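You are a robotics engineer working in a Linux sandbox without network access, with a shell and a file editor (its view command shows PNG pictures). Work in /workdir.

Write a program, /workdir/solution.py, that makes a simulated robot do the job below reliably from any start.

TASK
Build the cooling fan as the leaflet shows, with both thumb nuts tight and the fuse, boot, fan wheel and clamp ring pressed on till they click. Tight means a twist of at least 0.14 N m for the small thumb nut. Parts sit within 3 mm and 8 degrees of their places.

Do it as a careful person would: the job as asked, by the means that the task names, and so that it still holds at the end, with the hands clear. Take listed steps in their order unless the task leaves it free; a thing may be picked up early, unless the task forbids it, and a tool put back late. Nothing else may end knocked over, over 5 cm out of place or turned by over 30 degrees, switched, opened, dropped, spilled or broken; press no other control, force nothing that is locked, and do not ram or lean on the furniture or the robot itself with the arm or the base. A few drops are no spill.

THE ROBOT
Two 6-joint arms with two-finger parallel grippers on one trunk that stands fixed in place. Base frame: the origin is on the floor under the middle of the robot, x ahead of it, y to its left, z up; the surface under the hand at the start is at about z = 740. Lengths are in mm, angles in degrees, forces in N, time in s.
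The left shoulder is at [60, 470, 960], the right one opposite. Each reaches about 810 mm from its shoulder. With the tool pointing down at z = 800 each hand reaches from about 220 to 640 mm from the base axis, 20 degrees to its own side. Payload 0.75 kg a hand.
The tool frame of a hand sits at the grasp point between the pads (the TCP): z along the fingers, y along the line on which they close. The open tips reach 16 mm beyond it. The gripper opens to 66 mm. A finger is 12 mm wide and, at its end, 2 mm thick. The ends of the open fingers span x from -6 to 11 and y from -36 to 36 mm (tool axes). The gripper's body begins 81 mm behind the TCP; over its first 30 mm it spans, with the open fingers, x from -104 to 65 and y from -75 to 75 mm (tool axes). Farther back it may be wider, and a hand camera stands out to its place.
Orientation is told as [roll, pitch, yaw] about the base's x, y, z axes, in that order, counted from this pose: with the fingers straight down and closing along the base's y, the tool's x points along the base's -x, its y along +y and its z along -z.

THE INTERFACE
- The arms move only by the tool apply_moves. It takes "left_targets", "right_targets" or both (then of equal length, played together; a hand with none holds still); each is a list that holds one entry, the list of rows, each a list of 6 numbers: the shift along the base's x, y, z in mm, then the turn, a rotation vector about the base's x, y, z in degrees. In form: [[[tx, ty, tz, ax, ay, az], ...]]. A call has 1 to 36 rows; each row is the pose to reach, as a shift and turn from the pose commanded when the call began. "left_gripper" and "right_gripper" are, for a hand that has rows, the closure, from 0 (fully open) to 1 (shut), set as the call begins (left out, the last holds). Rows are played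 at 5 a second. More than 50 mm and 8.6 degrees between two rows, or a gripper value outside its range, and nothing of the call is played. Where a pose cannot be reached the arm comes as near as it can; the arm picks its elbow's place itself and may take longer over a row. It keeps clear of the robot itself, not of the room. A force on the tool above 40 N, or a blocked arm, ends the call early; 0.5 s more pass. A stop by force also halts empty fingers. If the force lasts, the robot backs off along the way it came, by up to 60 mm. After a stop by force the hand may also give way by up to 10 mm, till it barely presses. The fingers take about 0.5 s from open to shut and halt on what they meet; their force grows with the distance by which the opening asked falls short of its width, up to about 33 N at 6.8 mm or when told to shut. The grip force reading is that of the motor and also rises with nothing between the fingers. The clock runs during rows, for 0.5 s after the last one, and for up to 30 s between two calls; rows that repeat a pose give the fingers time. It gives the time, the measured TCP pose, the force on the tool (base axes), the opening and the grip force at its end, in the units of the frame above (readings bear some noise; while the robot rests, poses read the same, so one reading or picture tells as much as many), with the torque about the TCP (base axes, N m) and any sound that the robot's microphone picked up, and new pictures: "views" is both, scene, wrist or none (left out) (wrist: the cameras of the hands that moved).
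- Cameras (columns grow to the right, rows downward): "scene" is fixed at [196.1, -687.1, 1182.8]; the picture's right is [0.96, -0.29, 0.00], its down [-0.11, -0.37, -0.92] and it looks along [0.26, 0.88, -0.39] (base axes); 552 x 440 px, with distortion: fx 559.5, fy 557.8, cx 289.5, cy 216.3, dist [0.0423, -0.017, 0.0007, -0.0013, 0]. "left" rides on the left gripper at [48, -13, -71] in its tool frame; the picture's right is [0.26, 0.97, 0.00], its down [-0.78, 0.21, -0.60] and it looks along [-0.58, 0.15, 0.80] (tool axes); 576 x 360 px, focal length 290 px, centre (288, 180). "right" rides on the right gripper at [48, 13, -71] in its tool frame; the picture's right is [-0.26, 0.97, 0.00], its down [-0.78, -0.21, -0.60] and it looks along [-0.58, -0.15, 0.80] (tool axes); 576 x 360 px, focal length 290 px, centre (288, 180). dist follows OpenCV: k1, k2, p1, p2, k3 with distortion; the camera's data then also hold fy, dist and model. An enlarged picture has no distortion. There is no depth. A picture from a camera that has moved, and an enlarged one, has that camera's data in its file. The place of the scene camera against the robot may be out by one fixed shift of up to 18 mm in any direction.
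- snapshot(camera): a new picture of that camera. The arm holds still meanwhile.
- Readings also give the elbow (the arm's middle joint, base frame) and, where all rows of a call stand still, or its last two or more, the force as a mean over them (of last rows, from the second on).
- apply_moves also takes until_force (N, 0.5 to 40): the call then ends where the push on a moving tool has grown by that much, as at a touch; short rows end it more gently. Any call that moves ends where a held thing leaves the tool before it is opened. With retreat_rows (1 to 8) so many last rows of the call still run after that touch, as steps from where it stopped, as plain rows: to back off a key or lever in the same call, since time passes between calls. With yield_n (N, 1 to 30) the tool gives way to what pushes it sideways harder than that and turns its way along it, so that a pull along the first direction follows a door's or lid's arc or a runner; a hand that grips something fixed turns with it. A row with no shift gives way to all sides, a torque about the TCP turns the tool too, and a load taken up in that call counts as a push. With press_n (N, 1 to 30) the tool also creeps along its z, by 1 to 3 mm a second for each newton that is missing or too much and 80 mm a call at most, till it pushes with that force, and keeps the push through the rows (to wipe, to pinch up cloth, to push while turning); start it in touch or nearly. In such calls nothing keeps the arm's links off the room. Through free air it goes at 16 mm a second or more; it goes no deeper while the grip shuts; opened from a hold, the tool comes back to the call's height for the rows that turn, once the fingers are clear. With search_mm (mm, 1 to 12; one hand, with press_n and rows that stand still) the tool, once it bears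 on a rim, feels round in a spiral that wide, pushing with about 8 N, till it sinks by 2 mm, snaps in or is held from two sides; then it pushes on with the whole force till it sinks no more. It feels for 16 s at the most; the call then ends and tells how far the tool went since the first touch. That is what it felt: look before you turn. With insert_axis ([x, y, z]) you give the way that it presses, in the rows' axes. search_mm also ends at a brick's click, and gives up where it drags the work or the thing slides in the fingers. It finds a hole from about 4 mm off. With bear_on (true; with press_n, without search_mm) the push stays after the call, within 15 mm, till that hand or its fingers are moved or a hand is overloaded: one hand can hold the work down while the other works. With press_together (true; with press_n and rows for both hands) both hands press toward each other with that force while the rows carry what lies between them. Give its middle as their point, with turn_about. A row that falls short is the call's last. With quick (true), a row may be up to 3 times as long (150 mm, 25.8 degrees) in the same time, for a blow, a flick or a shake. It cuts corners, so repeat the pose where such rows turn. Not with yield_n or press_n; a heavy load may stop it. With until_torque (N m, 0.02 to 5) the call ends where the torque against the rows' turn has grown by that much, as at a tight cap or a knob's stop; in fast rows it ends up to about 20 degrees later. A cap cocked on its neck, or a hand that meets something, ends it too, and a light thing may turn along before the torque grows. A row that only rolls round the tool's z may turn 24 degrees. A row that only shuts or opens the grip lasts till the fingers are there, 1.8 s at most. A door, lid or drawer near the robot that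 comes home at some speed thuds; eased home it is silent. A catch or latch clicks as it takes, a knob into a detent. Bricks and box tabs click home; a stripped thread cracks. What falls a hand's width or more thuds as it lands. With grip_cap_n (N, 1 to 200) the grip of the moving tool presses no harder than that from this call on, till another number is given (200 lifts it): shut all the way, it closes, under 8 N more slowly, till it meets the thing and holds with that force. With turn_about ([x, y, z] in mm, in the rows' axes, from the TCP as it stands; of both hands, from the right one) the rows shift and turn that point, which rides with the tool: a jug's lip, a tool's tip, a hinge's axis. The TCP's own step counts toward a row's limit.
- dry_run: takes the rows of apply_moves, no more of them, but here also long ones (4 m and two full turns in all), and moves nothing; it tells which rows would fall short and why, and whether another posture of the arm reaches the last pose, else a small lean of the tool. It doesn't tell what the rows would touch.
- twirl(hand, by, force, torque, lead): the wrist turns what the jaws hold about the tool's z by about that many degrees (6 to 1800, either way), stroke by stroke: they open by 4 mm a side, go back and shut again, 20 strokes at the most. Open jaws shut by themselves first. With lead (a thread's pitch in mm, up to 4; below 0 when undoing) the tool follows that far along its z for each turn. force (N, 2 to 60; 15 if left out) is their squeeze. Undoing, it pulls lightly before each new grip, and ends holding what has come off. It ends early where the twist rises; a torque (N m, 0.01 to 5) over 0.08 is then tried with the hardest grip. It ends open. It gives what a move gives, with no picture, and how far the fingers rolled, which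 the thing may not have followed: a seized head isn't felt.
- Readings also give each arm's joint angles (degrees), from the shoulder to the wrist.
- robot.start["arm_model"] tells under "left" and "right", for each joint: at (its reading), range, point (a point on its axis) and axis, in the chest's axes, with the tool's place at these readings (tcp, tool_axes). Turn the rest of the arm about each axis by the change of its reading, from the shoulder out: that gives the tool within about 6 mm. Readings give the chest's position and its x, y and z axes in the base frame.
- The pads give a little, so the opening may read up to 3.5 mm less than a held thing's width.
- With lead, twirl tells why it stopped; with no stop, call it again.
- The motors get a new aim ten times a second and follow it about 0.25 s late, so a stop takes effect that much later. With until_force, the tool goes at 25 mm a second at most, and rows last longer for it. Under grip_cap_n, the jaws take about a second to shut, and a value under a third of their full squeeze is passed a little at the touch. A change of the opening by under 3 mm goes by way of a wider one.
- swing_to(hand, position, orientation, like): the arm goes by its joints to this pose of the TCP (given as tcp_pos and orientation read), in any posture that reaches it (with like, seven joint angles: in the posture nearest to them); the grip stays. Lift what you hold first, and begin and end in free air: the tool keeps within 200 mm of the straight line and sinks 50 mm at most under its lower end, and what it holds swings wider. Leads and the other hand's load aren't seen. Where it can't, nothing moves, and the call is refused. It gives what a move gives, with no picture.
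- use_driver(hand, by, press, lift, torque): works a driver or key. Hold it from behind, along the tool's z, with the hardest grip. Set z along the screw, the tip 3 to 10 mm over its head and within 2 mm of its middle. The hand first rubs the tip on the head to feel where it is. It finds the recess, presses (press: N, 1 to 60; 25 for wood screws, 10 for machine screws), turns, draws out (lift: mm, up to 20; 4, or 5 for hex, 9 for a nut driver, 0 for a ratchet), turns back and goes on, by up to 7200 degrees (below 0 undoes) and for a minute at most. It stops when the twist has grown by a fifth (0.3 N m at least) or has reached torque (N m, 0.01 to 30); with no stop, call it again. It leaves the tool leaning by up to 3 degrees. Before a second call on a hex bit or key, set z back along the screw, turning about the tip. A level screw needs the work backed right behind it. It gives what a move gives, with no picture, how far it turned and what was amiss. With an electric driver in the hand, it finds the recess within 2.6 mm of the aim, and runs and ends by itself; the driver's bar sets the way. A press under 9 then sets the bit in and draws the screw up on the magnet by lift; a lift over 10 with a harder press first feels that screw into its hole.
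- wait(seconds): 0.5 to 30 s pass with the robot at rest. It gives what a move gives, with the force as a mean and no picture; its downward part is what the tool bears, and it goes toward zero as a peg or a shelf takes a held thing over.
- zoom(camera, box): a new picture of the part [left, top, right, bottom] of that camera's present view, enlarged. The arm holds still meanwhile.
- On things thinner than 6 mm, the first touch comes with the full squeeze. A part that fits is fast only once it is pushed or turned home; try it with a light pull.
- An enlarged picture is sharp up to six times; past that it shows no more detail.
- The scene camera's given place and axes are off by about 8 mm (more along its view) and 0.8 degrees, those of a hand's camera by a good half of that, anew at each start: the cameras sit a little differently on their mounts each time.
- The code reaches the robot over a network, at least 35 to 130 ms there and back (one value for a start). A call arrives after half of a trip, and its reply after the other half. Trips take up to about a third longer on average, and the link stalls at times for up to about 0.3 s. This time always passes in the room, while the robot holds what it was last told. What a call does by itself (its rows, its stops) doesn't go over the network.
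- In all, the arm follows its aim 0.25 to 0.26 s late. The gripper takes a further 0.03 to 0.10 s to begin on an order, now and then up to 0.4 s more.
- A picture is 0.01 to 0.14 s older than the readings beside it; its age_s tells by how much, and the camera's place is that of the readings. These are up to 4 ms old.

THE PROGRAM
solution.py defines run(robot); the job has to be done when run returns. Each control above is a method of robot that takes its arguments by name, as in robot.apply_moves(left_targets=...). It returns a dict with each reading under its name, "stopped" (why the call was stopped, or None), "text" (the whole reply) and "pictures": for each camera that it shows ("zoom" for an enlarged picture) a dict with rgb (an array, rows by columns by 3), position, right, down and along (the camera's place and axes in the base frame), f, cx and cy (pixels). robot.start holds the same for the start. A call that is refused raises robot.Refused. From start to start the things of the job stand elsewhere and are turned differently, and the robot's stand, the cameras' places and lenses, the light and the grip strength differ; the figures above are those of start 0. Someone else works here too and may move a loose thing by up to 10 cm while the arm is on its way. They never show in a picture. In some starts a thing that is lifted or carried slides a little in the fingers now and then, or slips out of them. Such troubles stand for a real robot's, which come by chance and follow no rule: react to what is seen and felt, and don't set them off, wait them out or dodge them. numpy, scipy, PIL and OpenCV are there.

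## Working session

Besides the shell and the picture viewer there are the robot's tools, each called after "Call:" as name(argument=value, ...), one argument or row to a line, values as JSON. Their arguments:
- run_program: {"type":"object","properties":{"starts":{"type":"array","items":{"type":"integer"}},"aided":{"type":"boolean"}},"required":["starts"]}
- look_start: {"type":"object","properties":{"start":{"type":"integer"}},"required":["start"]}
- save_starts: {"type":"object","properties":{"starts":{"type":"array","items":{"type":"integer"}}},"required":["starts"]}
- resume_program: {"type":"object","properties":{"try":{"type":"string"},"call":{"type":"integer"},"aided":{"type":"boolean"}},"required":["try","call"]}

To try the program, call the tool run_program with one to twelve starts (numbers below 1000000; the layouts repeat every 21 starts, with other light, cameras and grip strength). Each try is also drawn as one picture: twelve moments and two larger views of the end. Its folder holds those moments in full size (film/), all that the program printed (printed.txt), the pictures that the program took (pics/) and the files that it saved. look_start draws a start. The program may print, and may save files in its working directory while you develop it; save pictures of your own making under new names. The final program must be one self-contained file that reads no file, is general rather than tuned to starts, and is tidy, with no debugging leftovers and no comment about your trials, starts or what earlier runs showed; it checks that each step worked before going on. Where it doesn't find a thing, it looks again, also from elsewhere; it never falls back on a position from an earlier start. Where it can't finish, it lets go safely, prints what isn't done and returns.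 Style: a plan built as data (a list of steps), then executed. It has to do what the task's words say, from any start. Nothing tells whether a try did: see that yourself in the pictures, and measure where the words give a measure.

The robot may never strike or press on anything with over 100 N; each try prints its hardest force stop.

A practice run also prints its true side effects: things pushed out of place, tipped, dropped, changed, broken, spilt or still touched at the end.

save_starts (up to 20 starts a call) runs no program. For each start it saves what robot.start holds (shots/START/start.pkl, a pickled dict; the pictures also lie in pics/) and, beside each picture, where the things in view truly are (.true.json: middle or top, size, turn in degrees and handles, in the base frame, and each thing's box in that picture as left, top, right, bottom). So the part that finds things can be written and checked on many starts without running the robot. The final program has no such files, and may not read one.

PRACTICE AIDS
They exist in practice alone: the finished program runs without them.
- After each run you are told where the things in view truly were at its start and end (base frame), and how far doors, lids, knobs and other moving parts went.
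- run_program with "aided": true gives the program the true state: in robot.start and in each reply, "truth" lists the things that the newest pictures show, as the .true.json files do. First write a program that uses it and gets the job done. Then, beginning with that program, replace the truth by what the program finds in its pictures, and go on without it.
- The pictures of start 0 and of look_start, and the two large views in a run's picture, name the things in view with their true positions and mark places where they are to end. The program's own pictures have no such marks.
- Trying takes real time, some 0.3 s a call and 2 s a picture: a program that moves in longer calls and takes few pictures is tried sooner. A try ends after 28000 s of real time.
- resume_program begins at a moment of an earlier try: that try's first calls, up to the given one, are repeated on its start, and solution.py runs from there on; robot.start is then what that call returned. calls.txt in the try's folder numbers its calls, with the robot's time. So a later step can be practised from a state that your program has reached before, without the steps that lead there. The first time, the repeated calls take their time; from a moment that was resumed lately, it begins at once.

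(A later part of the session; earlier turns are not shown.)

```bash
cd /workdir; cat src/90_run.py src/85_nuts.py src/78_bench.py; cat dev/harness.py
```

```text
# ---------------------------------------------------------------------------
# The plan, as the leaflet shows it
# ---------------------------------------------------------------------------

PLAN = [
    Step("find the fan's base", get_ready),
    Step("put a grommet on the left stud", fit_part, GROMMET, shift(AXIS_X, STUD_Y, 18), (67,), 14, slides=8),
    Step("put a grommet on the right stud", fit_part, GROMMET, shift(AXIS_X, -STUD_Y, 18), (67,), 14, slides=8),
    Step("put the silver bracket on the studs", fit_part, SILVER, shift(AXIS_X, 0, 28), (57, 42), 8, slides=24),
    Step("bring the work within easy reach", arrange_bench, optional=True),
    Step("put the stator on the studs", fit_part, STATOR, shift(AXIS_X, 0, 40), (45, 30), 6.5, slides=20),
    Step("set the rotor into the stator", fit_part, ROTOR, shift(AXIS_X, 0, 29.5), (17,), 6.5, slides=4),
    Step("put the collar on the shaft", fit_part, COLLAR, shift(AXIS_X, 0, 56.4), (55,), 8, slides=30),
    Step("put the gold bracket on", fit_part, GOLD, shift(AXIS_X, 0, 56), (46, 29, 14), 8, slides=4),
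    Step("start a thumb nut on the left stud", fit_part, NUT, shift(AXIS_X, STUD_Y, 79), (6,), 6.5),
    Step("tighten the left thumb nut", tighten, NUT, shift(AXIS_X, STUD_Y, 74)),
    Step("start a thumb nut on the right stud", fit_part, NUT, shift(AXIS_X, -STUD_Y, 79), (6,), 6.5),
    Step("tighten the right thumb nut", tighten, NUT, shift(AXIS_X, -STUD_Y, 74)),
    Step("press the fuse on the left tab", fit_part, FUSE, shift(26, 11, 64), (7,), 10, slides=4, clicks=True),
    Step("press the boot on the right tab", fit_part, BOOT, shift(26, -11, 64), (7,), 10, slides=4, clicks=True),
    Step("press the fan wheel on the shaft", fit_part, WHEEL, shift(AXIS_X, 0, 90), (22,), 10, clicks=True),
    Step("press the clamp ring on the wheel", fit_part, RING, shift(AXIS_X, 0, 122), (9,), 10, clicks=True),
]


def recover(world):
    """Come clear of the bench, and see whether the hands still hold what they did."""
    world.pause(1.0)
    for arm in world.arms:
        for attempt in range(8):
            if arm.part and arm.width < SHUT:
                world.lose(arm.part)
                arm.part = None
            if room_at(arm, arm.joints, arm.width, world.obstacles()) > 14:
                break
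            with contextlib.suppress(Trouble):
                if not arm.part and attempt == 0 and arm.width > SHUT:
                    arm.grip(arm.width + 6, grip_cap_n=200)
                arm.glide(shift(0, 0, 14) @ arm.pose if arm.part else backed(arm.pose, 14), 6)
        if not arm.order_is_known:
            with contextlib.suppress(Trouble):
                arm.swing_to(raised(arm, arm.joints, arm.pose[2, 3] + 20))


def carry_out(world, step):
    """Work on a step till it is done; gives the last trouble if there has been too much of it."""
    patience, trouble = 12.0, Trouble("it takes too long")
    for arm in world.arms:
        arm.clicked = False
    while patience > 0:
        patience -= 0.15
        try:
            if step.action(world, step):
                return None
        except Trouble as error:
            patience, trouble = patience - error.weight, error
            recover(world)
    return trouble


def withdraw(world):
    """Put down what is held and take the hands clear."""
    for arm in world.arms:
        for _ in range(3):
            try:
                if arm.part:
                    put_away(world, arm)
                travel(world, arm, home(arm))
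                stand_back(world, arm, 0, 36, 400)
                break
            except Trouble:
                recover(world)


def run(robot):
    world = World(robot)
    for done, step in enumerate(PLAN):
        trouble = carry_out(world, step)
        if trouble and not step.optional:
            print(f"Giving up, as {trouble}. Not done:", "; ".join(step.task for step in PLAN[done:]))
            break
    else:
        print("The fan is built.")
    withdraw(world)

# ---------------------------------------------------------------------------
# Running a nut down: the hand swings about the stud, stroke by stroke
# ---------------------------------------------------------------------------

KNURL = NUT.pinches[0]
NUT_OPENING = KNURL.width + 7
STROKE_STEP = 7.5
PITCH = 0.8
THREAD = 360 * 5 / PITCH
TIGHT = 0.14
TWIST_NOISE = 0.06


def plan_strokes(world, part, seat):
    """The arm and the tool poses, in the seated nut's frame, of the best clockwise stroke."""
    cloud, options = world.obstacles(part), []
    cloud = cloud[cloud[:, 2] > 40]
    for arm, lean in itertools.product(world.arms, range(0, 66, 5)):
        arc = np.array([shift(KNURL.point) @ leaning(azimuth, lean) @ inv(PADS) for azimuth in np.arange(360, 0, -STROKE_STEP)])
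        joints = arm.joints_for(seat @ arc)
        free = (joint_margin(joints) > 6) & (abs(joints - np.roll(joints, 1, 0)).max(1) < 2 * STROKE_STEP)
        free[free] = [min(gap(arm.shape(NUT_OPENING), seat @ tool, cloud)) > 2 for tool in arc[free]]
        for usable, run in itertools.groupby(np.tile(np.arange(len(arc)), 2), free.__getitem__):
            run = list(run)
            spare = max(len(run) - 25, 0)
            run = run[spare // 2:len(run) - (spare + 1) // 2]
            if usable and len(run) > 3:
                options.append((len(run) * (1 - lean / 160), arm, arc[run]))
    if not options:
        raise Trouble("there is no room to turn the nut")
    return max(options, key=lambda option: option[0])[1:]


def tighten(world, step):
    """Turn a nut till it is seen to be down and felt to be stiff. The fingers slip on it well over the twist that is asked for."""
    seat = world.base @ step.seat
    nut = min((part for part in world.parts if part.kind is NUT), key=lambda part: norm(part.middle - seat[:3, 3]))
    arm, arc = plan_strokes(world, nut, seat)
    sweep, twists = STROKE_STEP * (len(arc) - 1), []

    def tools():
        return placed(seat, nut.pose[:3, 3]) @ arc

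    def look():
        pictures = world.look((arm, nut.cloud, 15))
        on_stud = placed(seat, np.r_[(world.base @ step.seat)[:2, 3], nut.pose[2, 3]])
        fit = refit(world, nut, pictures, 3, Fit(on_stud, information=sureness((0.5, 0.5, 1), 0.3)))
        if fit.score < 0.36 or norm((fit.pose - on_stud)[:2, 3]) > 2.5:
            raise Trouble("the thumb nut isn't seen on its stud")
        nut.pose = fit.pose

    travel(world, arm.other, home(arm.other))
    travel(world, arm, arm.joints_for(backed(tools()[0], HOVER)), NUT_OPENING)
    look()
    arm.glide(tools()[0], 10)
    while nut.turned < 2 * THREAD:
        arm.settle(tools()[0] @ PADS, PADS, 1.8, 2, np.array([1, 1, 0.7, 0.2, 0.2, 0.1]))
        joints = arm.joints_for(tools())
        arm.follow([arm.joints, arm.joints, *joint_path(joints, 110)], 0, True, quick=True)
        if abs(arm.width - KNURL.width + 1) > 2.5:
            raise Trouble("the fingers missed the thumb nut")
        twists.append(arm.torque[2])
        nut.turned += sweep
        nut.pose = upright(nut.pose, max(nut.pose[2, 3] - PITCH * sweep / 360, seat[2, 3]))
        arm.follow([arm.joints, *joint_path(joints[::-1], 110)], NUT_OPENING, quick=True)
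        if len(twists) % 4 == 0:
            look()
        stiff = TIGHT + TWIST_NOISE * (nut.turned < THREAD + 720)
        if nut.pose[2, 3] - seat[2, 3] < 1.5 and sum(twist > stiff for twist in twists[-4:]) > 2:
            arm.glide(backed(arm.pose, HOVER))
            return True
    raise Trouble("the thumb nut doesn't get tight", np.inf)


# ---------------------------------------------------------------------------
# Bringing the work within easy reach
# ---------------------------------------------------------------------------

MOST_DRAWN = 45.0
DRAG_FORCE = 11.0
# How far the two tabs and the coil may be from the left or else the right shoulder for the fingers to have room.
EASY_REACH = {(26, 11, 0): (695, 657), (26, -11, 0): (657, 695), (14, 0, 0): (668, 668)}


def overreach(world, base):
    return max(min(norm((apply(base, place) - arm.shoulder[:3, 3])[:2]) - reach for arm, reach in zip(world.arms, reaches))
               for place, reaches in EASY_REACH.items())


def is_under(part, base):
    return not part.fitted and (abs(apply(inv(base), part.cloud)[:, :2]) < (79, 89)).all(1).any()


def is_behind(part, base):
    x, y, _ = apply(inv(base), part.middle)
    return not part.fitted and not part.kind.weight and x > 65 and abs(y) < 110


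def plan_drag(world):
    """The arm that should draw the base nearer and the way to draw it, or no arm."""
    options = [(max(overreach(world, world.base), 0), None, np.zeros(3))]
    for arm, swerve, length in itertools.product(world.arms, (-30, -15, 0, 15, 30), np.arange(MOST_DRAWN, 15, -4)):
        way = apply(turn(0, 0, heading(arm.shoulder[:3, 3]) + swerve), (length, 0, 0))
        base = shift(way) @ world.base
        if norm(base[:2, 3]) < MOST_DRAWN + 1:
            clearing = sum(6 + 14 * part.kind.weight for part in world.parts if is_under(part, base))
            options.append((max(overreach(world, base), 0) + 5 + clearing + (length + abs(swerve)) / 20, arm, way))
    return min(options, key=lambda option: option[0])[1:]


def drag_base(world, arm, way):
    """Take a stud between the fingers and slide the base along the board."""
    stud, cloud = apply(world.base, (AXIS_X, arm.side * STUD_Y, 60)), world.obstacles()
    tools = [shift(stud) @ leaning(heading(stud - arm.shoulder[:3, 3]) + swerve, lean) @ shift(0, 0, 4) @ inv(PADS)
             for swerve in (-15, 0, 15) for lean in range(25, 56, 5)]
    costs = [posture_cost(arm, tool) + posture_cost(arm, backed(tool, HOVER))
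             + crowding(min(hand_gaps(arm, 22, [backed(tool, HOVER), tool, shift(way) @ tool], cloud))) for tool in tools]
    if np.isinf(min(costs)):
        raise Trouble("the fingers don't reach the stud", np.inf)
    tool = tools[np.argmin(costs)]
    travel(world, arm, arm.joints_for(backed(tool, HOVER)), FULL_WIDTH)
    world.look((arm, [stud], 60))
    arm.glide(tool, 8, 22)
    arm.settle(tool @ PADS, PADS, 1.5)
    arm.grip(0)
    start = arm.pose
    if arm.width > SHUT:
        path = arm.joints_for(line_to(start, shift(way) @ start, 5))
        arm.follow(path, touching=True, strain=arm.strain(PADS, DRAG_FORCE * unit(way)))
        arm.follow([arm.joints], touching=True)
        moved = (arm.pose @ PADS - start @ PADS)[:3, 3] * (1, 1, 0)
        trailing = turn(0, 0, np.cross(moved, world.base[:3, 3] - stud)[2] / 130)
        world.place_base(shift(stud + moved) @ trailing @ shift(-stud) @ world.base)
    arm.grip(22)
    arm.glide(backed(arm.pose, HOVER + 20), 12, FULL_WIDTH)
    world.look((arm, world.fan.cloud, 0))
    if norm(apply(world.base, (AXIS_X, arm.side * STUD_Y, 60)) - stud) < 5:
        raise Trouble("the base doesn't slide", 4)


def arrange_bench(world, _):
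    """Fetch the parts that the motor is going to hide, and draw the base nearer if it stands far."""
    empty_hands(world)
    arm, way = plan_drag(world)
    for part in world.resting():
        if (is_behind(part, world.base) or arm and is_under(part, shift(way) @ world.base)) and move_aside(world, part):
            return False
    if arm:
        drag_base(world, arm, way)
    return not arm

# ======== dev harness ========
import pickle,os,time,glob,traceback
np.set_printoptions(precision=2,suppress=True,linewidth=200)
_LOG=open('log.txt','w'); _S=dict(n=0,n0=0,clock=0,img=0,t0=time.time(),world=None,truth=[],step=0,last=None)
def log(*a): print('[%d %.0f %.0f]'%(_S['n']+_S['n0'],_S['clock'],time.time()-_S['t0']),*a,file=_LOG,flush=True)
class Abort(BaseException): pass
class Proxy:
    def __init__(s,r): s._r=r; s.start=r.start; s.Refused=r.Refused
    def __getattr__(s,k):
        f=getattr(s._r,k)
        def g(**kw):
            if os.path.exists('/tmp/abort') or os.path.exists('abort'): raise Abort()
            _S['n']+=1; t=time.time(); r=f(**kw); _S['clock']=r.get('clock',_S['clock']); kk='pic' if k in('zoom','snapshot') else 'sim'; _S[kk]=_S.get(kk,0)+time.time()-t
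            if r.get('truth'): _S['truth']=r['truth']
            if k not in('zoom','snapshot'):
                extra=[l for l in r['text'].split('\n') if not l.startswith(('clock','left_','right_','chest','left joints','right joints','stops so far'))]
                if extra: log('   TEXT',k,extra)
            return r
        return g
def overlay(pic,items):
    im=(255*(pic.rgb/255.)**.7).astype(np.uint8)
    for sh,pose,col,scr in items:
        for p in trace(sh,pose,pic,scr).pixels: cv2.circle(im,(int(p[0]*16),int(p[1]*16)),12,col,-1,cv2.LINE_AA,4)
    if im.shape[1]>576:
        c=np.clip(pic.project(items[0][1][:3,3]),(288,180),pic.size-(288,180)).astype(int); im=im[c[1]-180:c[1]+180,c[0]-288:c[0]+288]
    return im
def keep(tag,ims):
    os.makedirs('o',exist_ok=True); _S['img']+=1
    cv2.imwrite('o/%03d_%s.jpg'%(_S['img'],tag.replace(' ','_')),np.hstack(ims)[...,::-1],[1,90]); return 'o%03d'%_S['img']
def wrapf(owner,name):
    def deco(w):
        f=owner[name] if isinstance(owner,dict) else getattr(owner,name)
        g=lambda *a,**k: w(f,*a,**k)
        owner.__setitem__(name,g) if isinstance(owner,dict) else setattr(owner,name,g)
    return deco
def ps(T): return '%s tilt %.0f %s yaw %.1f'%(T[:3,3].round(1),tilt_of(T),np.degrees(T[:2,2]).round(1),heading(T[:3,0]))
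def slim(p):
    q=copy.copy(p); q.smooth=None; q.fields={}; q.screens=[]; d=dict(q.__dict__); d['rgb']=cv2.imencode('.jpg',p.rgb,[1,98,cv2.IMWRITE_JPEG_SAMPLING_FACTOR,cv2.IMWRITE_JPEG_SAMPLING_FACTOR_444])[1]; return d
G=globals()
def near_truth(part,pose):
    w=_S['world']; F=[t for t in _S['truth'] if NAMES.get(t['name']) is part.kind]
    if not F or 'kit' not in _S: return ''
    mid=apply(pose,part.shape.middle); t=min(F,key=lambda t:norm(apply(_S['kit'],t['centre'])-mid))
    return 'TRUE d%s T%d Y%d z%s'%((mid-apply(_S['kit'],t['centre'])).round(),t['tilt'],t['yaw'],np.array(t['foot_top_z'])-752)
def flush_fit():
    if _S['last']:
        world,part,pictures,b,r,st=_S['last']; _S['last']=None; scr=[(world.bench,np.eye(4))]+world.solids(part)
        o=keep(part.kind.name,[overlay(p,[(part.shape,r.pose,(255,0,255),scr),(BASE,world.base,(0,255,255),world.solids())]) for p in pictures])
        pickle.dump(dict(pics=[slim(p) for p in pictures],before=b,after=r.pose,state=st,kind=part.kind.name,part=world.parts.index(part) if part in world.parts else None),open('o/%s.pkl'%o[1:],'wb'))
        log(' refit',o,part.kind.name,'sc %.2f sh %.2f gr %.1f'%(r.score,r.share,100*r.grown),ps(r.pose),'moved',difference(part.kind.twin(r.pose,b),b).round(1),near_truth(part,r.pose))
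@wrapf(G,'refit')
def _(f,world,part,pictures,reach,prior):
    b=part.pose; r=f(world,part,pictures,reach,prior); L=_S['last']
    if L and (L[1] is not part or L[2][0] is not pictures[0]): flush_fit(); L=None
    if not L or r.score>L[4].score: _S['last']=(world,part,pictures,b,r,L[5] if L else copy.deepcopy(state_of(world)))
    return r
@wrapf(Arm,'call')
def _(f,arm,*a,**k): flush_fit(); return f(arm,*a,**k)
@wrapf(World,'take_bearings')
def _(f,world,arm,pictures,*a):
    b=arm.pose; r=f(world,arm,pictures,*a); log('  bearings',arm.name,r and '%.2f'%r.score,difference(arm.pose,b)); return r
@wrapf(World,'track_base')
def _(f,world,*a):
    b=world.base; f(world,*a)
    if norm(difference(world.base,b))>1.5: log('BASE MOVED',world.base[:2,3].round(1),'%.1f'%heading(world.base[:3,0]))
@wrapf(World,'lose')
def _(f,world,part): flush_fit(); log('LOST',part.kind.name,part.middle.round()); f(world,part)
@wrapf(Arm,'edge_toward')
def _(f,arm,goal,point,weights,touching=False,push=0):
    f(arm,goal,point,weights,touching,push); P=arm.pose@point; log('    edge',P[:3,3].round(1),difference(P,goal)[3:].round(1),'p%.0f F'%push,arm.force.round().astype(int),arm.width)
_REC=open('rec.pkl','wb')
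@wrapf(Arm,'follow')
def _(f,arm,path,width=None,touching=False,strain=0.0,**k):
    b=dict(n=_S['n'],arm=arm.name,q0=arm.joints,o0=arm.ordered,path=np.array(path),touching=touching,strain=strain,part=arm.part and arm.part.kind.name)
    f(arm,path,width,touching,strain,**k); pickle.dump(dict(b,q1=arm.joints,o1=arm.ordered,w=arm.width,F=arm.force,T=arm.torque),_REC); _REC.flush()
    if k.get('quick') and width==0: log('   stroke w',arm.width,'T',arm.torque,'F',arm.force.round(),(arm.pose@PADS)[:3,3].round(1))
@wrapf(G,'wiggle')
def _(f,arm,push):
    f(arm,push); log('    wiggle',(arm.pose@arm.held)[:3,3].round(1),'p%.0f F'%push,arm.force.round().astype(int),arm.width)
@wrapf(Arm,'glide')
def _(f,arm,goal,*a,**k):
    f(arm,goal,*a,**k); log('    glide',goal[:3,3].round(1),'miss',difference(arm.pose,goal).round(1),'F',arm.force.round())
@wrapf(Arm,'grip')
def _(f,arm,width,*a,**k):
    b=arm.pose; f(arm,width,*a,**k); log('  grip %.1f ->'%width,arm.width,arm.reply[arm.name+'_grasp_force'],'moved',difference(arm.pose,b).round(1))
@wrapf(G,'travel')
def _(f,world,arm,goal,*a,**k):
    r=f(world,arm,goal,*a,**k); log('  travel',arm.name,goal.round(),r); return r
@wrapf(G,'plan_move')
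def _(f,world,part,*a,**k):
    flush_fit(); t=time.time(); m=f(world,part,*a,**k)
    if not m: log('PLAN NONE',part.kind.name,ps(part.pose)); pickle.dump(state_of(world),open('noway%d.pkl'%_S['n'],'wb')); return m
    p,q=m.start@m.hold.pose,m.end@m.hold.pose
    log('PLAN',part.kind.name,part.middle.round(),'T%.0f'%tilt_of(part.pose),m.arm.name,m.hold.pinch.point,'az %d lean %d'%(heading(p[:3,2]),180-tilt_of(p)),'->',m.end[:3,3].round(),'T%.0f'%tilt_of(m.end),'az %d lean %d'%(heading(q[:3,2]),180-tilt_of(q)),m.arm.joints_for(q).round(),m.let_go,'%.1fs'%(time.time()-t)); return m
@wrapf(G,'find_parts')
def _(f,world,pictures):
    flush_fit(); b=list(world.parts); st=copy.deepcopy(state_of(world)); f(world,pictures)
    pickle.dump(dict(state=st,pics=[dict(slim(p),scr=[s[1] for s in p.screens]) for p in pictures]),open('survey%d.pkl'%_S['n'],'wb'))
    log('FOUND','; '.join('%s %s T%.0f'%(p.kind.name,p.middle.round(),tilt_of(p.pose)) for p in world.parts if p not in b),'MISSING',[k.name for k in missing(world)])
@wrapf(G,'confirm')
def _(f,world,part):
    n=len(world.parts); f(world,part); log('CONFIRM',part.kind.name,part.middle.round(),len(world.parts)>n,_S.get('af'))
@wrapf(G,'fit_afresh')
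def _(f,world,part,pictures):
    r=f(world,part,pictures); _S['af']='%.2f'%r.score; return r
@wrapf(G,'read_slot')
def _(f,part,pose,picture,screens):
    r=f(part,pose,picture,screens); flush_fit(); log(' slot',part.slot_seen,rotvec(r).round()); return r
for _n in ('check_seat','inspect','measure_load','bed_down'):
    def _w(f,*a,_n=_n,**k):
        try: r=f(*a,**k)
        finally: flush_fit()
        if r is not True and r is not np.True_: log(' '+_n,'->',r)
        return r
    wrapf(G,_n)(_w)
@wrapf(G,'plan_tamp')
def _(f,*a):
    arm,p=f(*a); log('TAMP',arm.name,'az %d lean %d'%(heading(p[:3,2]),180-tilt_of(p))); return arm,p
def nut_yaws(world):
    r=world.robot.snapshot(camera='scene'); log('NUTS',[(round(t['centre'][1]),t['yaw'],t['foot_top_z'][0]) for t in r.get('truth') or [] if NAMES.get(t['name']) is NUT])
@wrapf(G,'plan_strokes')
def _(f,*a):
    arm,p=f(*a); log('STROKES',arm.name,len(p),'az %d..%d lean %d'%(heading(p[0][:3,2]),heading(p[-1][:3,2]),180-tilt_of(p[0]))); return arm,p
@wrapf(G,'recover')
def _(f,world):
    import sys; flush_fit(); e=sys.exc_info()[1]; log('TROUBLE',repr(e),[x.name for x in traceback.extract_tb(e.__traceback__) if x.name not in('_','<lambda>','_w')] if e else '')
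    _S['troubles']=_S.get('troubles',0)+1
    if _S['troubles']>MAX_TROUBLES: raise Abort()
    f(world)
MAX_TROUBLES=14; STOP_AT=99
def state_of(w):
    return dict(base=w.robot_base,fan=w.base,parts=[(p.kind.name,{k:v for k,v in p.__dict__.items() if k!='kind'}) for p in w.parts],last_seen={k.name:v for k,v in w.last_seen.items()},kit=_S.get('kit'),
      arms=[({k:v for k,v in a.__dict__.items() if k not in('robot','other','part','lens','reply','pinch')},w.parts.index(a.part) if a.part in w.parts else None,a.part.kind.pinches.index(a.pinch) if a.part else None) for a in w.arms])
def set_state(w,st):
    K={k.name:k for k in KIT}
    w.assembly=list(BASE.pieces); w.place_base(st['fan']); w.robot_base=st['base']; w.parts=[Part(K[n],**{k:v for k,v in d.items() if k in Part.__dataclass_fields__}) for n,d in st['parts']]; w.last_seen={K[k]:v for k,v in st['last_seen'].items()}
    for p in w.parts:
        if p.is_landmark: w.build_in(p,min((s.seat for s in PLAN if s.kind is p.kind),key=lambda s:norm(apply(w.base@s,p.shape.middle)-p.middle)))
    for a,(d,i,j) in zip(w.arms,st['arms']):
        a.__dict__.update(d); a.part=None if i is None else w.parts[i]; a.pinch=a.part and a.part.kind.pinches[j]
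def ckey(r): return '/workdir/ckpt/%s_%s_%s.pkl'%(r['clock'],'_'.join(map(str,r['left_tcp_pos'])),'_'.join(map(str,r['right_tcp_pos'])))
def checkpoint(w,tag):
    w.pause(); os.makedirs('/workdir/ckpt',exist_ok=True); pickle.dump((state_of(w),tag,_S['n']+_S['n0']),open(ckey(w.arms[0].reply),'wb')); log(' CHECKPOINT',tag)
def restore(w):
    v=lambda f:np.array(os.path.basename(f)[:-4].split('_'),float)
    f=min(glob.glob('/workdir/ckpt/*.pkl'),key=lambda f:(max(norm(v(f)-v(ckey(w.robot.start))),.6),-os.path.getmtime(f)))
    st,tag,_S['n0']=pickle.load(open(f,'rb')); set_state(w,st); log('RESTORED',tag,'off by %.1f'%norm(v(f)-v(ckey(w.robot.start))))
    if st['kit'] is not None: _S['kit']=st['kit']
    return tag
def logged(step,i):
    def action(world,s):
        if i: checkpoint(world,i)
        r=step.action(world,s)
        if step.action is tighten: nut_yaws(world)
        return r
    return replace(step,action=action)
def dev_world(robot):
    robot=Proxy(robot)
    if robot.start['clock']>0: robot.start['pictures']=pickle.load(open('/workdir/shots/0/start.pkl','rb'))['pictures']
    w=_S['world']=World(robot)
    if robot.start['clock']>0: return w,restore(w)
    if any(t['name']=='fan bracket' for t in robot.start.get('truth') or []): _S['kit']=inv(true_kit(robot.start['truth']))
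    return w,0
def dev_steps(): return PLAN
@wrapf(G,'plan_drag')
def _(f,world):
    r=f(world); log('DRAG over %.0f'%overreach(world,world.base),r[0] and r[0].name,r[1].round(),'base',world.base[:2,3].round(1),'%.1f'%heading(world.base[:3,0])); return r
def run(robot):
    w,first=dev_world(robot)
    try:
        for i,step in list(enumerate(dev_steps()))[first:STOP_AT]:
            log('STEP',i,step.task); t=carry_out(w,logged(step,i))
            if t: log('GIVING UP',t); print('giving up',step.task,t); break
        else: log('BUILT'); print('built')
        withdraw(w)
    except Abort: print('aborted at',step.task)
    except Exception: log(traceback.format_exc()); raise
    finally: log('END sim %.0f pic %.0f cpu %.0f'%(_S.get('sim',0),_S.get('pic',0),time.process_time()))
```

Call:
run_program(
  starts=[2,32],
  aided=true,
)

```text
start 2: the program ran to its end; ended at 1828 s after 1458 calls; force stops 5, the hardest at 40 N; side effects: none; picture: runs/038_start2/film.png
truly, at the start (base frame, mm): rubber grommet middle [600.0, 209.0, 757.0], turned 4.0 degrees; rubber grommet middle [517.0, 204.0, 757.0], turned 82.0 degrees; silver bearing bracket middle [491.0, 2.0, 758.0], turned 12.0 degrees; motor stator middle [434.0, 81.0, 762.0], turned 85.0 degrees; motor rotor middle [654.0, 262.0, 781.0], turned -177.0 degrees; nylon collar middle [577.0, -184.0, 756.0], turned 27.0 degrees; gold bearing bracket middle [501.0, -71.0, 762.0], turned -105.0 degrees; small thumb nut middle [501.0, -365.0, 749.0], turned -30.0 degrees; small thumb nut middle [414.0, -55.0, 749.0], turned 85.0 degrees; red thermal fuse middle [612.0, -151.0, 760.0], turned 4.0 degrees; blue terminal boot middle [618.0, -345.0, 748.0], turned 157.0 degrees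; fan wheel middle [502.0, -285.0, 772.0], turned -1.0 degrees; clamp ring middle [453.0, -172.0, 749.0], turned 86.0 degrees; fan bracket middle [612.0, -40.0, 794.0], turned -90.0 degrees; fan job board middle [605.0, -40.0, 752.0], turned -90.0 degrees
truly, at the end (base frame, mm): rubber grommet middle [557.0, -1.0, 775.0], turned 37.0 degrees; rubber grommet middle [564.0, -64.0, 775.0], turned 79.0 degrees; silver bearing bracket middle [560.0, -33.0, 786.0], turned 97.0 degrees; motor stator middle [577.0, -31.0, 803.0], turned -83.0 degrees; motor rotor middle [560.0, -33.0, 823.0], turned 138.0 degrees; nylon collar middle [560.0, -33.0, 813.0], turned 17.0 degrees; gold bearing bracket middle [561.0, -33.0, 818.0], turned -83.0 degrees; small thumb nut middle [564.0, -65.0, 835.0], turned -83.0 degrees; small thumb nut middle [557.0, -1.0, 835.0], turned 76.0 degrees; red thermal fuse middle [596.0, -18.0, 824.0], turned 93.0 degrees; blue terminal boot middle [599.0, -40.0, 824.0], turned 94.0 degrees; fan wheel middle [560.0, -33.0, 863.0], turned -76.0 degrees; clamp ring middle [561.0, -33.0, 879.0], turned -125.0 degrees; fan bracket middle [572.0, -32.0, 794.0], turned -83.0 degrees; fan job board middle [605.0, -40.0, 752.0], turned -90.0 degrees
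built

start 32: the program ran to its end; ended at 1601 s after 1248 calls; force stops 0; side effects: none; picture: runs/038_start32/film.png
truly, at the start (base frame, mm): rubber grommet middle [329.0, -99.0, 745.0], turned -116.0 degrees; rubber grommet middle [533.0, 208.0, 757.0], turned 72.0 degrees; silver bearing bracket middle [498.0, 317.0, 753.0], turned -85.0 degrees; motor stator middle [339.0, 230.0, 762.0], turned 86.0 degrees; motor rotor middle [479.0, -127.0, 793.0], turned -74.0 degrees; nylon collar middle [328.0, -8.0, 744.0], turned -99.0 degrees; gold bearing bracket middle [440.0, -274.0, 758.0], turned -55.0 degrees; small thumb nut middle [384.0, -321.0, 749.0], turned -162.0 degrees; small thumb nut middle [609.0, -47.0, 761.0], turned -72.0 degrees; red thermal fuse middle [398.0, -29.0, 760.0], turned -113.0 degrees; blue terminal boot middle [412.0, 55.0, 760.0], turned -76.0 degrees; fan wheel middle [570.0, -266.0, 772.0], turned 111.0 degrees; clamp ring middle [336.0, -46.0, 744.0], turned -133.0 degrees; fan bracket middle [512.0, 10.0, 794.0], turned -90.0 degrees; fan job board middle [505.0, 10.0, 752.0], turned -90.0 degrees
truly, at the end (base frame, mm): rubber grommet middle [500.0, -22.0, 775.0], turned -158.0 degrees; rubber grommet middle [500.0, 42.0, 775.0], turned 99.0 degrees; silver bearing bracket middle [500.0, 10.0, 786.0], turned 90.0 degrees; motor stator middle [516.0, 11.0, 803.0], turned -90.0 degrees; motor rotor middle [500.0, 11.0, 823.0], turned -77.0 degrees; nylon collar middle [500.0, 10.0, 813.0], turned -145.0 degrees; gold bearing bracket middle [500.0, 11.0, 818.0], turned 90.0 degrees; small thumb nut middle [500.0, -22.0, 835.0], turned 130.0 degrees; small thumb nut middle [500.0, 42.0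, 835.0], turned -121.0 degrees; red thermal fuse middle [537.0, 22.0, 824.0], turned -90.0 degrees; blue terminal boot middle [537.0, 0.0, 824.0], turned -96.0 degrees; fan wheel middle [500.0, 11.0, 863.0], turned 129.0 degrees; clamp ring middle [500.0, 11.0, 879.0], turned -3.0 degrees; fan bracket middle [512.0, 10.0, 794.0], turned -90.0 degrees; fan job board middle [505.0, 10.0, 752.0], turned -90.0 degrees
built
```

```bash
cd /workdir; cat lg.sh; for r in 038_start2 038_start32; do echo == $r; grep -E 'TROUBLE|TEXT|LOST|CONFIRM|GIVING|END|BASE MOVED|DRAG|MISSING' runs/$r/log.txt | cut -c1-230; done
```

```text
#!/bin/sh
# lg.sh RUN_startS [FROM TO]: without range the main events, with it all lines of these calls
f=/workdir/runs/$1/log.txt
if [ -z "$2" ]; then grep -E '^\[[0-9 ]+\] (TROUBLE|LOST|BASE|GIVING|BUILT|END|TAMP|NUTS|DRAG|PLAN NONE|STEP|STROKES|FOUND|CONFIRM)|TEXT' $f | grep -v "\['stops so far[^']*'\]" | sed -E "s/STEP ([0-9]+) .*/S\1/; s/FOUND.*MISSING/MISSING/; s/'carry_out', 'action', //; s/ +TEXT apply_moves//; s/^\[([0-9]+) [0-9]+ [0-9]+\]/\1/; s/TROUBLE (Trouble|Stopped)//" | cut -c1-150 | head -${N:-60} | tr '\n' '|'; echo
else awk -v a=$2 -v b=$3 '{n=substr($1,2)+0; if(n>=a&&n<=b)print}' $f | grep -v -E "stops so far[^']*'\]|${X:-bearings}" | sed -E 's/^\[([0-9]+) [0-9]+ [0-9]+\]/\1/; s/ +/ /g; s/\[ /[/g; s/\. /  /g; s/ +/ /g' | cut -c1-200 | head -${N:-90}; fi
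== 038_start2
[128 79 122] FOUND fan wheel [-111. -246.   21.] T1; stator [-178.  122.    9.] T4; gold bracket [-112.  -31.   10.] T1; thumb nut [-197.  -16.   -5.] T3; thumb nut [-113. -326.   -1.] T2; fuse [  -0. -111.    9.] T1; boot [   7. 
[346 330 358] DRAG over 70 left [-44.   9.   0.] base [ 0.4 -0.1] 0.1
[379 368 389] DRAG over 70 left [-44.   9.   0.] base [ 0.4 -0.1] 0.1
[392 386 407] BASE MOVED [-28.9  17.7] 13.9
[393 387 407] DRAG over 40 right [-16.  -7.   0.] base [-28.9  17.7] 13.9
[407 405 422] BASE MOVED [-37.9   8.7] 7.6
[408 407 423] DRAG over 32 None [0. 0. 0.] base [-37.9   8.7] 7.6
[413 413 428] LOST stator [-179.  122.   13.]
[413 413 428] TROUBLE Trouble("the stator isn't where it was") ['carry_out', 'action', 'fit_part', 'pick', 'grasp', 'look', 'keep_in_sight']
[456 439 458] FOUND stator [-189.  215.    9.] T4 MISSING []
[508 505 499]    TEXT apply_moves ['stopped in row 6 (right hand): the force on the tool passed its limit at 40 N (the readings are from after the stop); the commanded pose is now the measured one']
[508 505 499] TROUBLE Stopped('the right arm was stopped: stopped in row 6 (right hand): the force on the tool passed its limit at 40 N (the readings are from after the stop); the commanded pose is now the measured one') ['carry_o
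[514 513 504]    TEXT apply_moves ['stopped in row 2 (right hand): the force on the tool passed its limit at 40 N (the readings are from after the stop); the commanded pose is now the measured one']
[520 522 509]    TEXT apply_moves ['stopped in row 7 (right hand): the force on the tool passed its limit at 40 N (the readings are from after the stop); the commanded pose is now the measured one']
[520 522 509] TROUBLE Stopped('the right arm was stopped: stopped in row 7 (right hand): the force on the tool passed its limit at 40 N (the readings are from after the stop); the commanded pose is now the measured one') ['carry_o
[528 533 516]    TEXT apply_moves ['stopped in row 7 (right hand): the force on the tool passed its limit at 40 N (the readings are from after the stop); the commanded pose is now the measured one']
[528 533 516] TROUBLE Stopped('the right arm was stopped: stopped in row 7 (right hand): the force on the tool passed its limit at 40 N (the readings are from after the stop); the commanded pose is now the measured one') ['carry_o
[532 538 519]    TEXT apply_moves ['stopped in row 7 (right hand): the force on the tool passed its limit at 40 N (the readings are from after the stop); the commanded pose is now the measured one']
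[532 538 519] TROUBLE Stopped('the right arm was stopped: stopped in row 7 (right hand): the force on the tool passed its limit at 40 N (the readings are from after the stop); the commanded pose is now the measured one') ['carry_o
[710 728 688] BASE MOVED [-42.4  10.9] 8.2
[710 728 689] BASE MOVED [-38.2   8.5] 7.1
[1163 1487 2264]    TEXT apply_moves ['heard: snap']
[1329 1686 2583]    TEXT apply_moves ['heard: snap']
[1391 1747 2712]    TEXT apply_moves ['heard: snap']
[1441 1800 2781]    TEXT apply_moves ['heard: snap']
[1458 1828 2823] END sim 2406 pic 221 cpu 200
== 038_start32
[128 81 118] FOUND fan wheel [  59. -278.   21.] T1; stator [-173.  222.    8.] T4; gold bracket [ -72. -286.    4.] T9; thumb nut [ 98. -57.  11.] T1; thumb nut [-128. -332.   -3.] T176; fuse [-114.  -39.    7.] T1; boot [-100.  
[306 301 324] DRAG over -15 None [0. 0. 0.] base [ 0.9 -0.5] -0.0
[339 341 357] DRAG over -15 None [0. 0. 0.] base [ 0.9 -0.5] -0.0
[682 840 1070] LOST thumb nut [-128. -332.   -3.]
[682 840 1070] TROUBLE Trouble("the thumb nut isn't where it was") ['carry_out', 'action', 'fit_part', 'pick', 'grasp', 'look', 'keep_in_sight']
[723 861 1102] FOUND thumb nut [-184. -302.   -1.] T177 MISSING []
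[925 1209 1749]    TEXT apply_moves ['heard: snap']
[991 1299 1937]    TEXT apply_moves ['heard: snap']
[1055 1373 2097]    TEXT apply_moves ['heard: snap']
[1133 1459 2230] TROUBLE Trouble("the clamp ring doesn't click") ['carry_out', 'action', 'fit_part', 'bed_down', 'is_home']
[1209 1554 2388]    TEXT apply_moves ['heard: snap']
[1214 1561 2410]    TEXT apply_moves ['heard: pop']
[1231 1578 2434]    TEXT apply_moves ['heard: snap']
[1248 1601 2472] END sim 2057 pic 225 cpu 195
```

```bash
cd /workdir; X='bearings' N=120 ./lg.sh 038_start2 456 560 | cut -c1-170
```

```text
456 refit o035 fan wheel sc 0.69 sh 1.00 gr 0.2 [-110.1 -245.3 0.8] tilt 0 [0.3 0.3] yaw -62.6 moved [1 0.3 0.6 -0.3 0.9 0.1] TRUE d[0 -0 1.] T0 Y-1 z[0 41.]
456 refit o036 gold bracket sc 0.62 sh 0.75 gr -0.1 [-299.8 41.1 -11.9] tilt 1 [1.4 0.1] yaw -30.2 moved [-1.7 -0.5 0.6 -0.1 1.5 0 ] TRUE d[-2 -1 1.] T0 Y-120 z[-12 9.]
456 refit o037 gold bracket sc 0.61 sh 0.49 gr 0.4 [-297.5 42.5 -12.4] tilt 0 [-0.3 0 ] yaw -30.4 moved [0.6 0.9 0 -0 -0.2 -0.1] TRUE d[0 0 0.] T0 Y-120 z[-12 9.]
456 refit o038 thumb nut sc 0.67 sh 1.00 gr -0.2 [-197.3 -14.8 -12.3] tilt 0 [-0.1 0.2] yaw -25.2 moved [0.7 0.7 -0 -0.2 -0.2 0 ] TRUE d[1 0 0.] T0 Y85 z[-12 7.]
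456 refit o039 thumb nut sc 0.80 sh 1.00 gr -0.6 [-197.5 -15.3 -13.1] tilt 1 [0.2 -0.8] yaw -24.5 moved [0.5 0.1 -0.8 0.7 0.2 -0 ] TRUE d[1 -0 -1.] T0 Y85 z[-12 7.]
456 refit o040 thumb nut sc 0.79 sh 1.00 gr -0.5 [-198.6 -16.2 -12.1] tilt 1 [-0.1 -0.9] yaw -24.4 moved [-0.6 -0.8 0.2 0.9 -0.1 -0 ] TRUE d[-1 -1 0.] T0 Y85 z[-12 7.]
456 refit o041 fuse sc 0.91 sh 0.48 gr 0.0 [0 -111 0.3] tilt 0 [0.1 0.4] yaw 5.7 moved [0 0.3 -0.4 -1.6 0.8 0.9] TRUE d[0 0 1.] T0 Y5 z[0 17.]
456 refit o042 clamp ring sc 0.77 sh 1.00 gr -1.8 [-163.6 -132.4 -2.2] tilt 90 [57.2 -3.5] yaw 83.7 moved [1.2 -1.1 -1 0 0.8 2.1] TRUE d[-0 -1 1.] T90 Y86 z[-15 10.]
456 refit o043 clamp ring sc 0.73 sh 1.00 gr -1.0 [-164.3 -132.2 -1.2] tilt 89 [57.2 -3.3] yaw 80.7 moved [0.4 -0.9 0 -0 0.3 2.3] TRUE d[-1 -0 2.] T90 Y86 z[-15 10.]
456 refit o044 rotor sc 0.74 sh 1.00 gr -0.0 [43.5 303 -12.3] tilt 0 [-0.4 -0.2] yaw -3.9 moved [0.5 -1 -0.7 0.2 0.3 0 ] TRUE d[1 1 -0.] T0 Y-177 z[-12 70.]
456 refit o045 collar sc 0.63 sh 1.00 gr 1.8 [-35.4 -143.1 1.4] tilt 2 [-0.5 1.9] yaw -112.6 moved [-0 1.6 0.3 -2.4 0.1 -0 ] TRUE d[-0 1 1.] T0 Y27 z[0 8.]
456 FOUND stator [-189 215 9.] T4 MISSING []
457 CHECKPOINT 5
457 PLAN stator [-189 215 9.] T4 left (26, 0, 21.3) az -2 lean 3 -> [-220 166 -8.] T11 az 90 lean 11 [-47 43 79 7 70 43.] 52 0.4s
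458 travel left [-39 31 91 2 58 49.] True
461 refit o046 stator sc 0.68 sh 1.00 gr 0.5 [-186.7 197.3 -3.2] tilt 4 [-4.1 -0.5] yaw 94.1 moved [0.2 -0.3 -0.7 0.7 -0.1 0.1] TRUE d[0 0 -1.] T4 Y4 z[-13 31.]
462 glide [-191.4 219.3 49.1] miss [-0.8 -0.3 -1.7 0.1 -0.1 -0.1] F [-0 -1 2.]
464 refit o047 stator sc 0.70 sh 0.94 gr -1.6 [-187.1 198.3 -1.2] tilt 4 [-4.1 -0.4] yaw 94.3 moved [-0.4 1.1 2 -0.1 -0 0.1] TRUE d[-0 1 1.] T4 Y4 z[-13 31.]
465 glide [-191.3 220.5 36.5] miss [0.1 -0.3 0 -0 -0.1 0.2] F [0 -2 3.]
466 edge [-190.1 224.4 20.2] [-0 -0.1 0.3] p0 F [1 0 2] 51.7
467 grip 0.0 -> 38.0 6.6 moved [-0.4 0.5 -1.5 -0.1 0.1 -0.3]
468 grip 0.0 -> 37.6 31.6 moved [-0 -0 -0 0.1 0 0 ]
469 glide [-191.2 221.4 41.6] miss [1 -1.4 2.5 -0.3 -0.1 -0.1] F [0 -1 -7.]
470 glide [-190.2 220 68.1] miss [0.4 -1.1 2.1 -0.1 -0.1 -0 ] F [1 -0 -8.]
473 refit o048 stator sc 0.70 sh 0.83 gr -1.9 [-185 195.9 38.4] tilt 4 [-4.2 0.3] yaw 94.2 moved [0 0.3 -0 -0.1 0.1 0.1] TRUE d[-0 2 1.] T4 Y4 z[26 71.]
474 CHECKPOINT 5
474 PLAN stator [-187 213 50.] T4 left (26, 0, 21.3) az -3 lean 4 -> [-220 166 -8.] T11 az 89 lean 11 [-47 43 79 8 70 43.] 52 0.3s
475 travel left [-47 41 78 7 73 44.] True
478 refit o049 stator sc 0.68 sh 0.83 gr -1.8 [-220.6 165.4 18 ] tilt 11 [0.3 -11 ] yaw 89.9 moved [-0.2 -0.2 0.4 -0.1 0.1 -0 ] TRUE d[0 2 2.] T11 Y0 z[4 57.]
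479 glide [-219.9 182 31.2] miss [-0.5 0.7 -0.8 0.2 0 0 ] F [-1 0 2.]
480 edge [-220.1 166 -6.3] [0.2 -0.1 -0.3] p0 F [1 1 8] 37.6
481 edge [-220 166 -6.3] [0.2 -0.1 -0.4] p0 F [-3 4 10] 37.6
483 grip 44.6 -> 44.5 0.2 moved [-0.4 -1.2 -2.4 -0.2 0 -0 ]
484 glide [-220.4 177.1 69.5] miss [0.4 -0.8 0.5 -0.4 -0.3 -0.1] F [0 -0 -4.]
487 refit o050 stator sc 0.64 sh 0.96 gr -2.0 [-220.4 165.8 -6 ] tilt 11 [0.1 -11.3] yaw 89.5 moved [-0.3 -0.3 2.2 0.4 0.2 -0.4] TRUE d[-0 1 3.] T11 Y-1 z[-20 33.]
488 CHECKPOINT 5
488 PLAN stator [-220 180 8.] T11 right (26, 0, 21.3) az 89 lean 51 -> [-50 7 40.] T0 az 7 lean 40 [48 60 45 -36 47 58.] 16.0 0.3s
489 travel left [-8 -25 118 0 70 0.] True
490 travel right [54 56 62 57 33 -79.] True
493 refit o051 stator sc 0.78 sh 0.68 gr 0.7 [-220.9 163.6 -7.8] tilt 11 [0 -11.] yaw 89.4 moved [-0.6 -2 -1.4 -0.1 0 -0.1] TRUE d[-1 -1 1.] T11 Y-1 z[-20 33.]
494 glide [-220.7 169.4 45.2] miss [2.3 -0.4 -1.1 -0.1 0 -0 ] F [-5 -7 3.]
496 refit o052 stator sc 0.79 sh 0.80 gr -0.7 [-221.1 162.3 -7.1] tilt 11 [-0 -11.2] yaw 89.3 moved [-0.2 -1.4 0.8 0.2 -0 -0.1] TRUE d[-1 -2 2.] T11 Y-1 z[-20 33.]
497 glide [-220.9 174.3 32.8] miss [0.3 0.2 0.6 -0.2 -0.3 0.2] F [-5 -7 4.]
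498 edge [-220.5 184.2 19.6] [0.7 0.2 -0.4] p0 F [-3 -5 4] 51.7
499 grip 0.0 -> 38.0 7.5 moved [0.3 1 0.5 0.3 -0.3 -0 ]
500 grip 0.0 -> 37.6 31.9 moved [0 0 -0 0 -0 0.]
501 glide [-220.3 177.2 40.8] miss [-1.9 -2.2 -9.9 -0.7 0.2 0.3] F [10 14 -13.]
503 glide [-218.1 179.6 62.1] miss [-4.4 -5 -31.2 -1.7 0.9 0.3] F [19 28 -19.]
506 refit o053 stator sc 0.76 sh 0.84 gr -1.6 [-222.2 159.7 -8 ] tilt 11 [0.4 -10.5] yaw 89.1 moved [0.5 0.4 -0.1 0.4 -0.1 -0 ] TRUE d[1 -1 -1.] T10 Y-1 z[-19 33.]
507 CHECKPOINT 5
507 PLAN stator [-222 174 6.] T11 right (26, 0, 21.3) az 89 lean 51 -> [-50 7 40.] T0 az 7 lean 40 [48 61 45 -37 47 59.] 12.0 0.1s
508 TEXT apply_moves ['stopped in row 6 (right hand): the force on the tool passed its limit at 40 N (the readings are from after the stop); the commanded pose is now the
508 TROUBLE Stopped('the right arm was stopped: stopped in row 6 (right hand): the force on the tool passed its limit at 40 N (the readings are from after the stop); the 
510 glide [-224.9 170.7 45.9] miss [-0.7 -1.2 -15 -0.3 0.4 -0.2] F [16 22 -16.]
511 glide [-225.6 169.6 44.9] miss [-0.6 -0.9 -13.8 -0.2 0.3 -0.2] F [20 26 -16.]
512 glide [-226.3 168.7 45.1] miss [-2.5 -3.1 -13.9 -0.8 0.7 0.1] F [15 20 -17.]
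513 glide [-228.8 165.6 45.2] miss [-1.1 -1.7 -13.5 -0.7 0.7 -0.1] F [18 26 -19.]
514 TEXT apply_moves ['stopped in row 2 (right hand): the force on the tool passed its limit at 40 N (the readings are from after the stop); the commanded pose is now the
515 glide [-230 162.9 45.7] miss [-0.6 -1.5 -13.5 -0.7 0.6 -0.3] F [14 19 -16.]
516 glide [-230.7 161.3 46.2] miss [-2 -1.1 -14.3 -0.4 0.4 0.4] F [16 23 -18.]
517 glide [-232.7 160.2 45.9] miss [-1.3 -1.8 -13.9 -0.7 0.4 0.3] F [18 25 -16.]
519 CHECKPOINT 5
519 PLAN stator [-239 152 9.] T7 right (26, 0, 21.3) az 96 lean 43 -> [-50 7 40.] T0 az 7 lean 40 [48 61 45 -37 47 58.] 12.0 0.1s
520 TEXT apply_moves ['stopped in row 7 (right hand): the force on the tool passed its limit at 40 N (the readings are from after the stop); the commanded pose is now the
520 TROUBLE Stopped('the right arm was stopped: stopped in row 7 (right hand): the force on the tool passed its limit at 40 N (the readings are from after the stop); the 
522 glide [-242 148.9 56.4] miss [-2.7 -2.1 -12.2 -0.9 1 -0.3] F [11 16 -14.]
523 glide [-244.7 146.8 58.2] miss [-1.8 -0.6 -11.1 -0.7 1 -0.1] F [10 13 -16.]
524 glide [-246.5 146.2 61.1] miss [-1.1 -1.2 -11.9 -0.7 0.6 -0 ] F [11 15 -16.]
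525 glide [-247.5 145 63.2] miss [-0.4 -0.8 -12.5 -0.5 0.4 -0.3] F [12 17 -16.]
527 CHECKPOINT 5
527 PLAN stator [-256 130 25.] T15 right (26, 0, 21.3) az 107 lean 35 -> [-50 7 40.] T0 az 7 lean 40 [48 61 45 -37 47 58.] 12.0 0.1s
528 TEXT apply_moves ['stopped in row 7 (right hand): the force on the tool passed its limit at 40 N (the readings are from after the stop); the commanded pose is now the
528 TROUBLE Stopped('the right arm was stopped: stopped in row 7 (right hand): the force on the tool passed its limit at 40 N (the readings are from after the stop); the 
531 CHECKPOINT 5
531 PLAN stator [-263 118 56.] T22 right (26, 0, 21.3) az 116 lean 31 -> [-50 7 40.] T0 az 7 lean 40 [48 61 45 -37 47 58.] 12.0 0.1s
532 TEXT apply_moves ['stopped in row 7 (right hand): the force on the tool passed its limit at 40 N (the readings are from after the stop); the commanded pose is now the
532 TROUBLE Stopped('the right arm was stopped: stopped in row 7 (right hand): the force on the tool passed its limit at 40 N (the readings are from after the stop); the 
535 CHECKPOINT 5
535 PLAN stator [-269 101 71.] T28 right (26, 0, 21.3) az 126 lean 27 -> [-50 7 40.] T0 az 7 lean 40 [48 61 45 -37 47 58.] 12.0 0.1s
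536 travel right [48 56 40 -33 55 52.] True
537 travel left [-23 37 71 -38 63 76.] True
542 refit o054 stator sc 0.73 sh 0.85 gr 1.0 [-48 8.6 107.8] tilt 0 [0.2 -0.1] yaw 7.6 moved [1.4 0.5 -0.8 0.1 0.3 0 ] TRUE d[1 -0 0.] T1 Y-83 z[99 139.]
543 edge [-49.3 8.8 102.8] [0.2 0.7 -0.3] p0 F [0 1 0] 37.6
544 edge [-52.3 4.9 88.3] [-1.2 2 -0.2] p0 F [-10 -10 -4] 37.6
547 refit o055 stator sc 0.71 sh 0.85 gr 0.7 [-51.9 5.3 89 ] tilt 3 [2.2 1.2] yaw 7.0 moved [0 0.1 0.2 -0 0.3 -0.3] TRUE d[1 -0 1.] T3 Y-83 z[78 121.]
548 edge [-50.3 7.2 85.9] [-0.9 1.9 -0.1] p0 F [-4 -4 -2] 37.6
549 edge [-48.6 8.7 85.8] [-0.4 1.3 -0.2] p0 F [1 1 -1] 37.6
550 edge [-50.4 6.3 79.3] [-1 2.2 -0.2] p0 F [-2 -2 -2] 37.6
551 edge [-50.3 6.4 76.8] [-0.8 2.3 -0.3] p0 F [2 2 -1] 37.6
555 refit o056 stator sc 0.74 sh 0.85 gr 1.1 [-50.5 6.3 76.2] tilt 3 [2.4 0.9] yaw 7.3 moved [-0.2 0 -0.1 -0 0.2 0.2] TRUE d[1 -0 -0.] T3 Y-83 z[65 108.]
556 edge [-49.9 6.4 75.2] [-0.9 1.8 -0.4] p0 F [-1 -2 -2] 37.6
557 edge [-50 6.9 73.6] [-1 1.6 -0.4] p0 F [1 1 -1] 37.6
558 edge [-50.1 6.9 73.2] [-1 1.6 -0.3] p0 F [1 1 0] 37.6
559 edge [-50.3 7.1 72.8] [-1.1 1.7 -0.3] p0 F [0 1 -2] 37.6
560 edge [-50.4 7 72.5] [-1.1 1.7 -0.3] p0 F [0 1 -1] 37.6
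```

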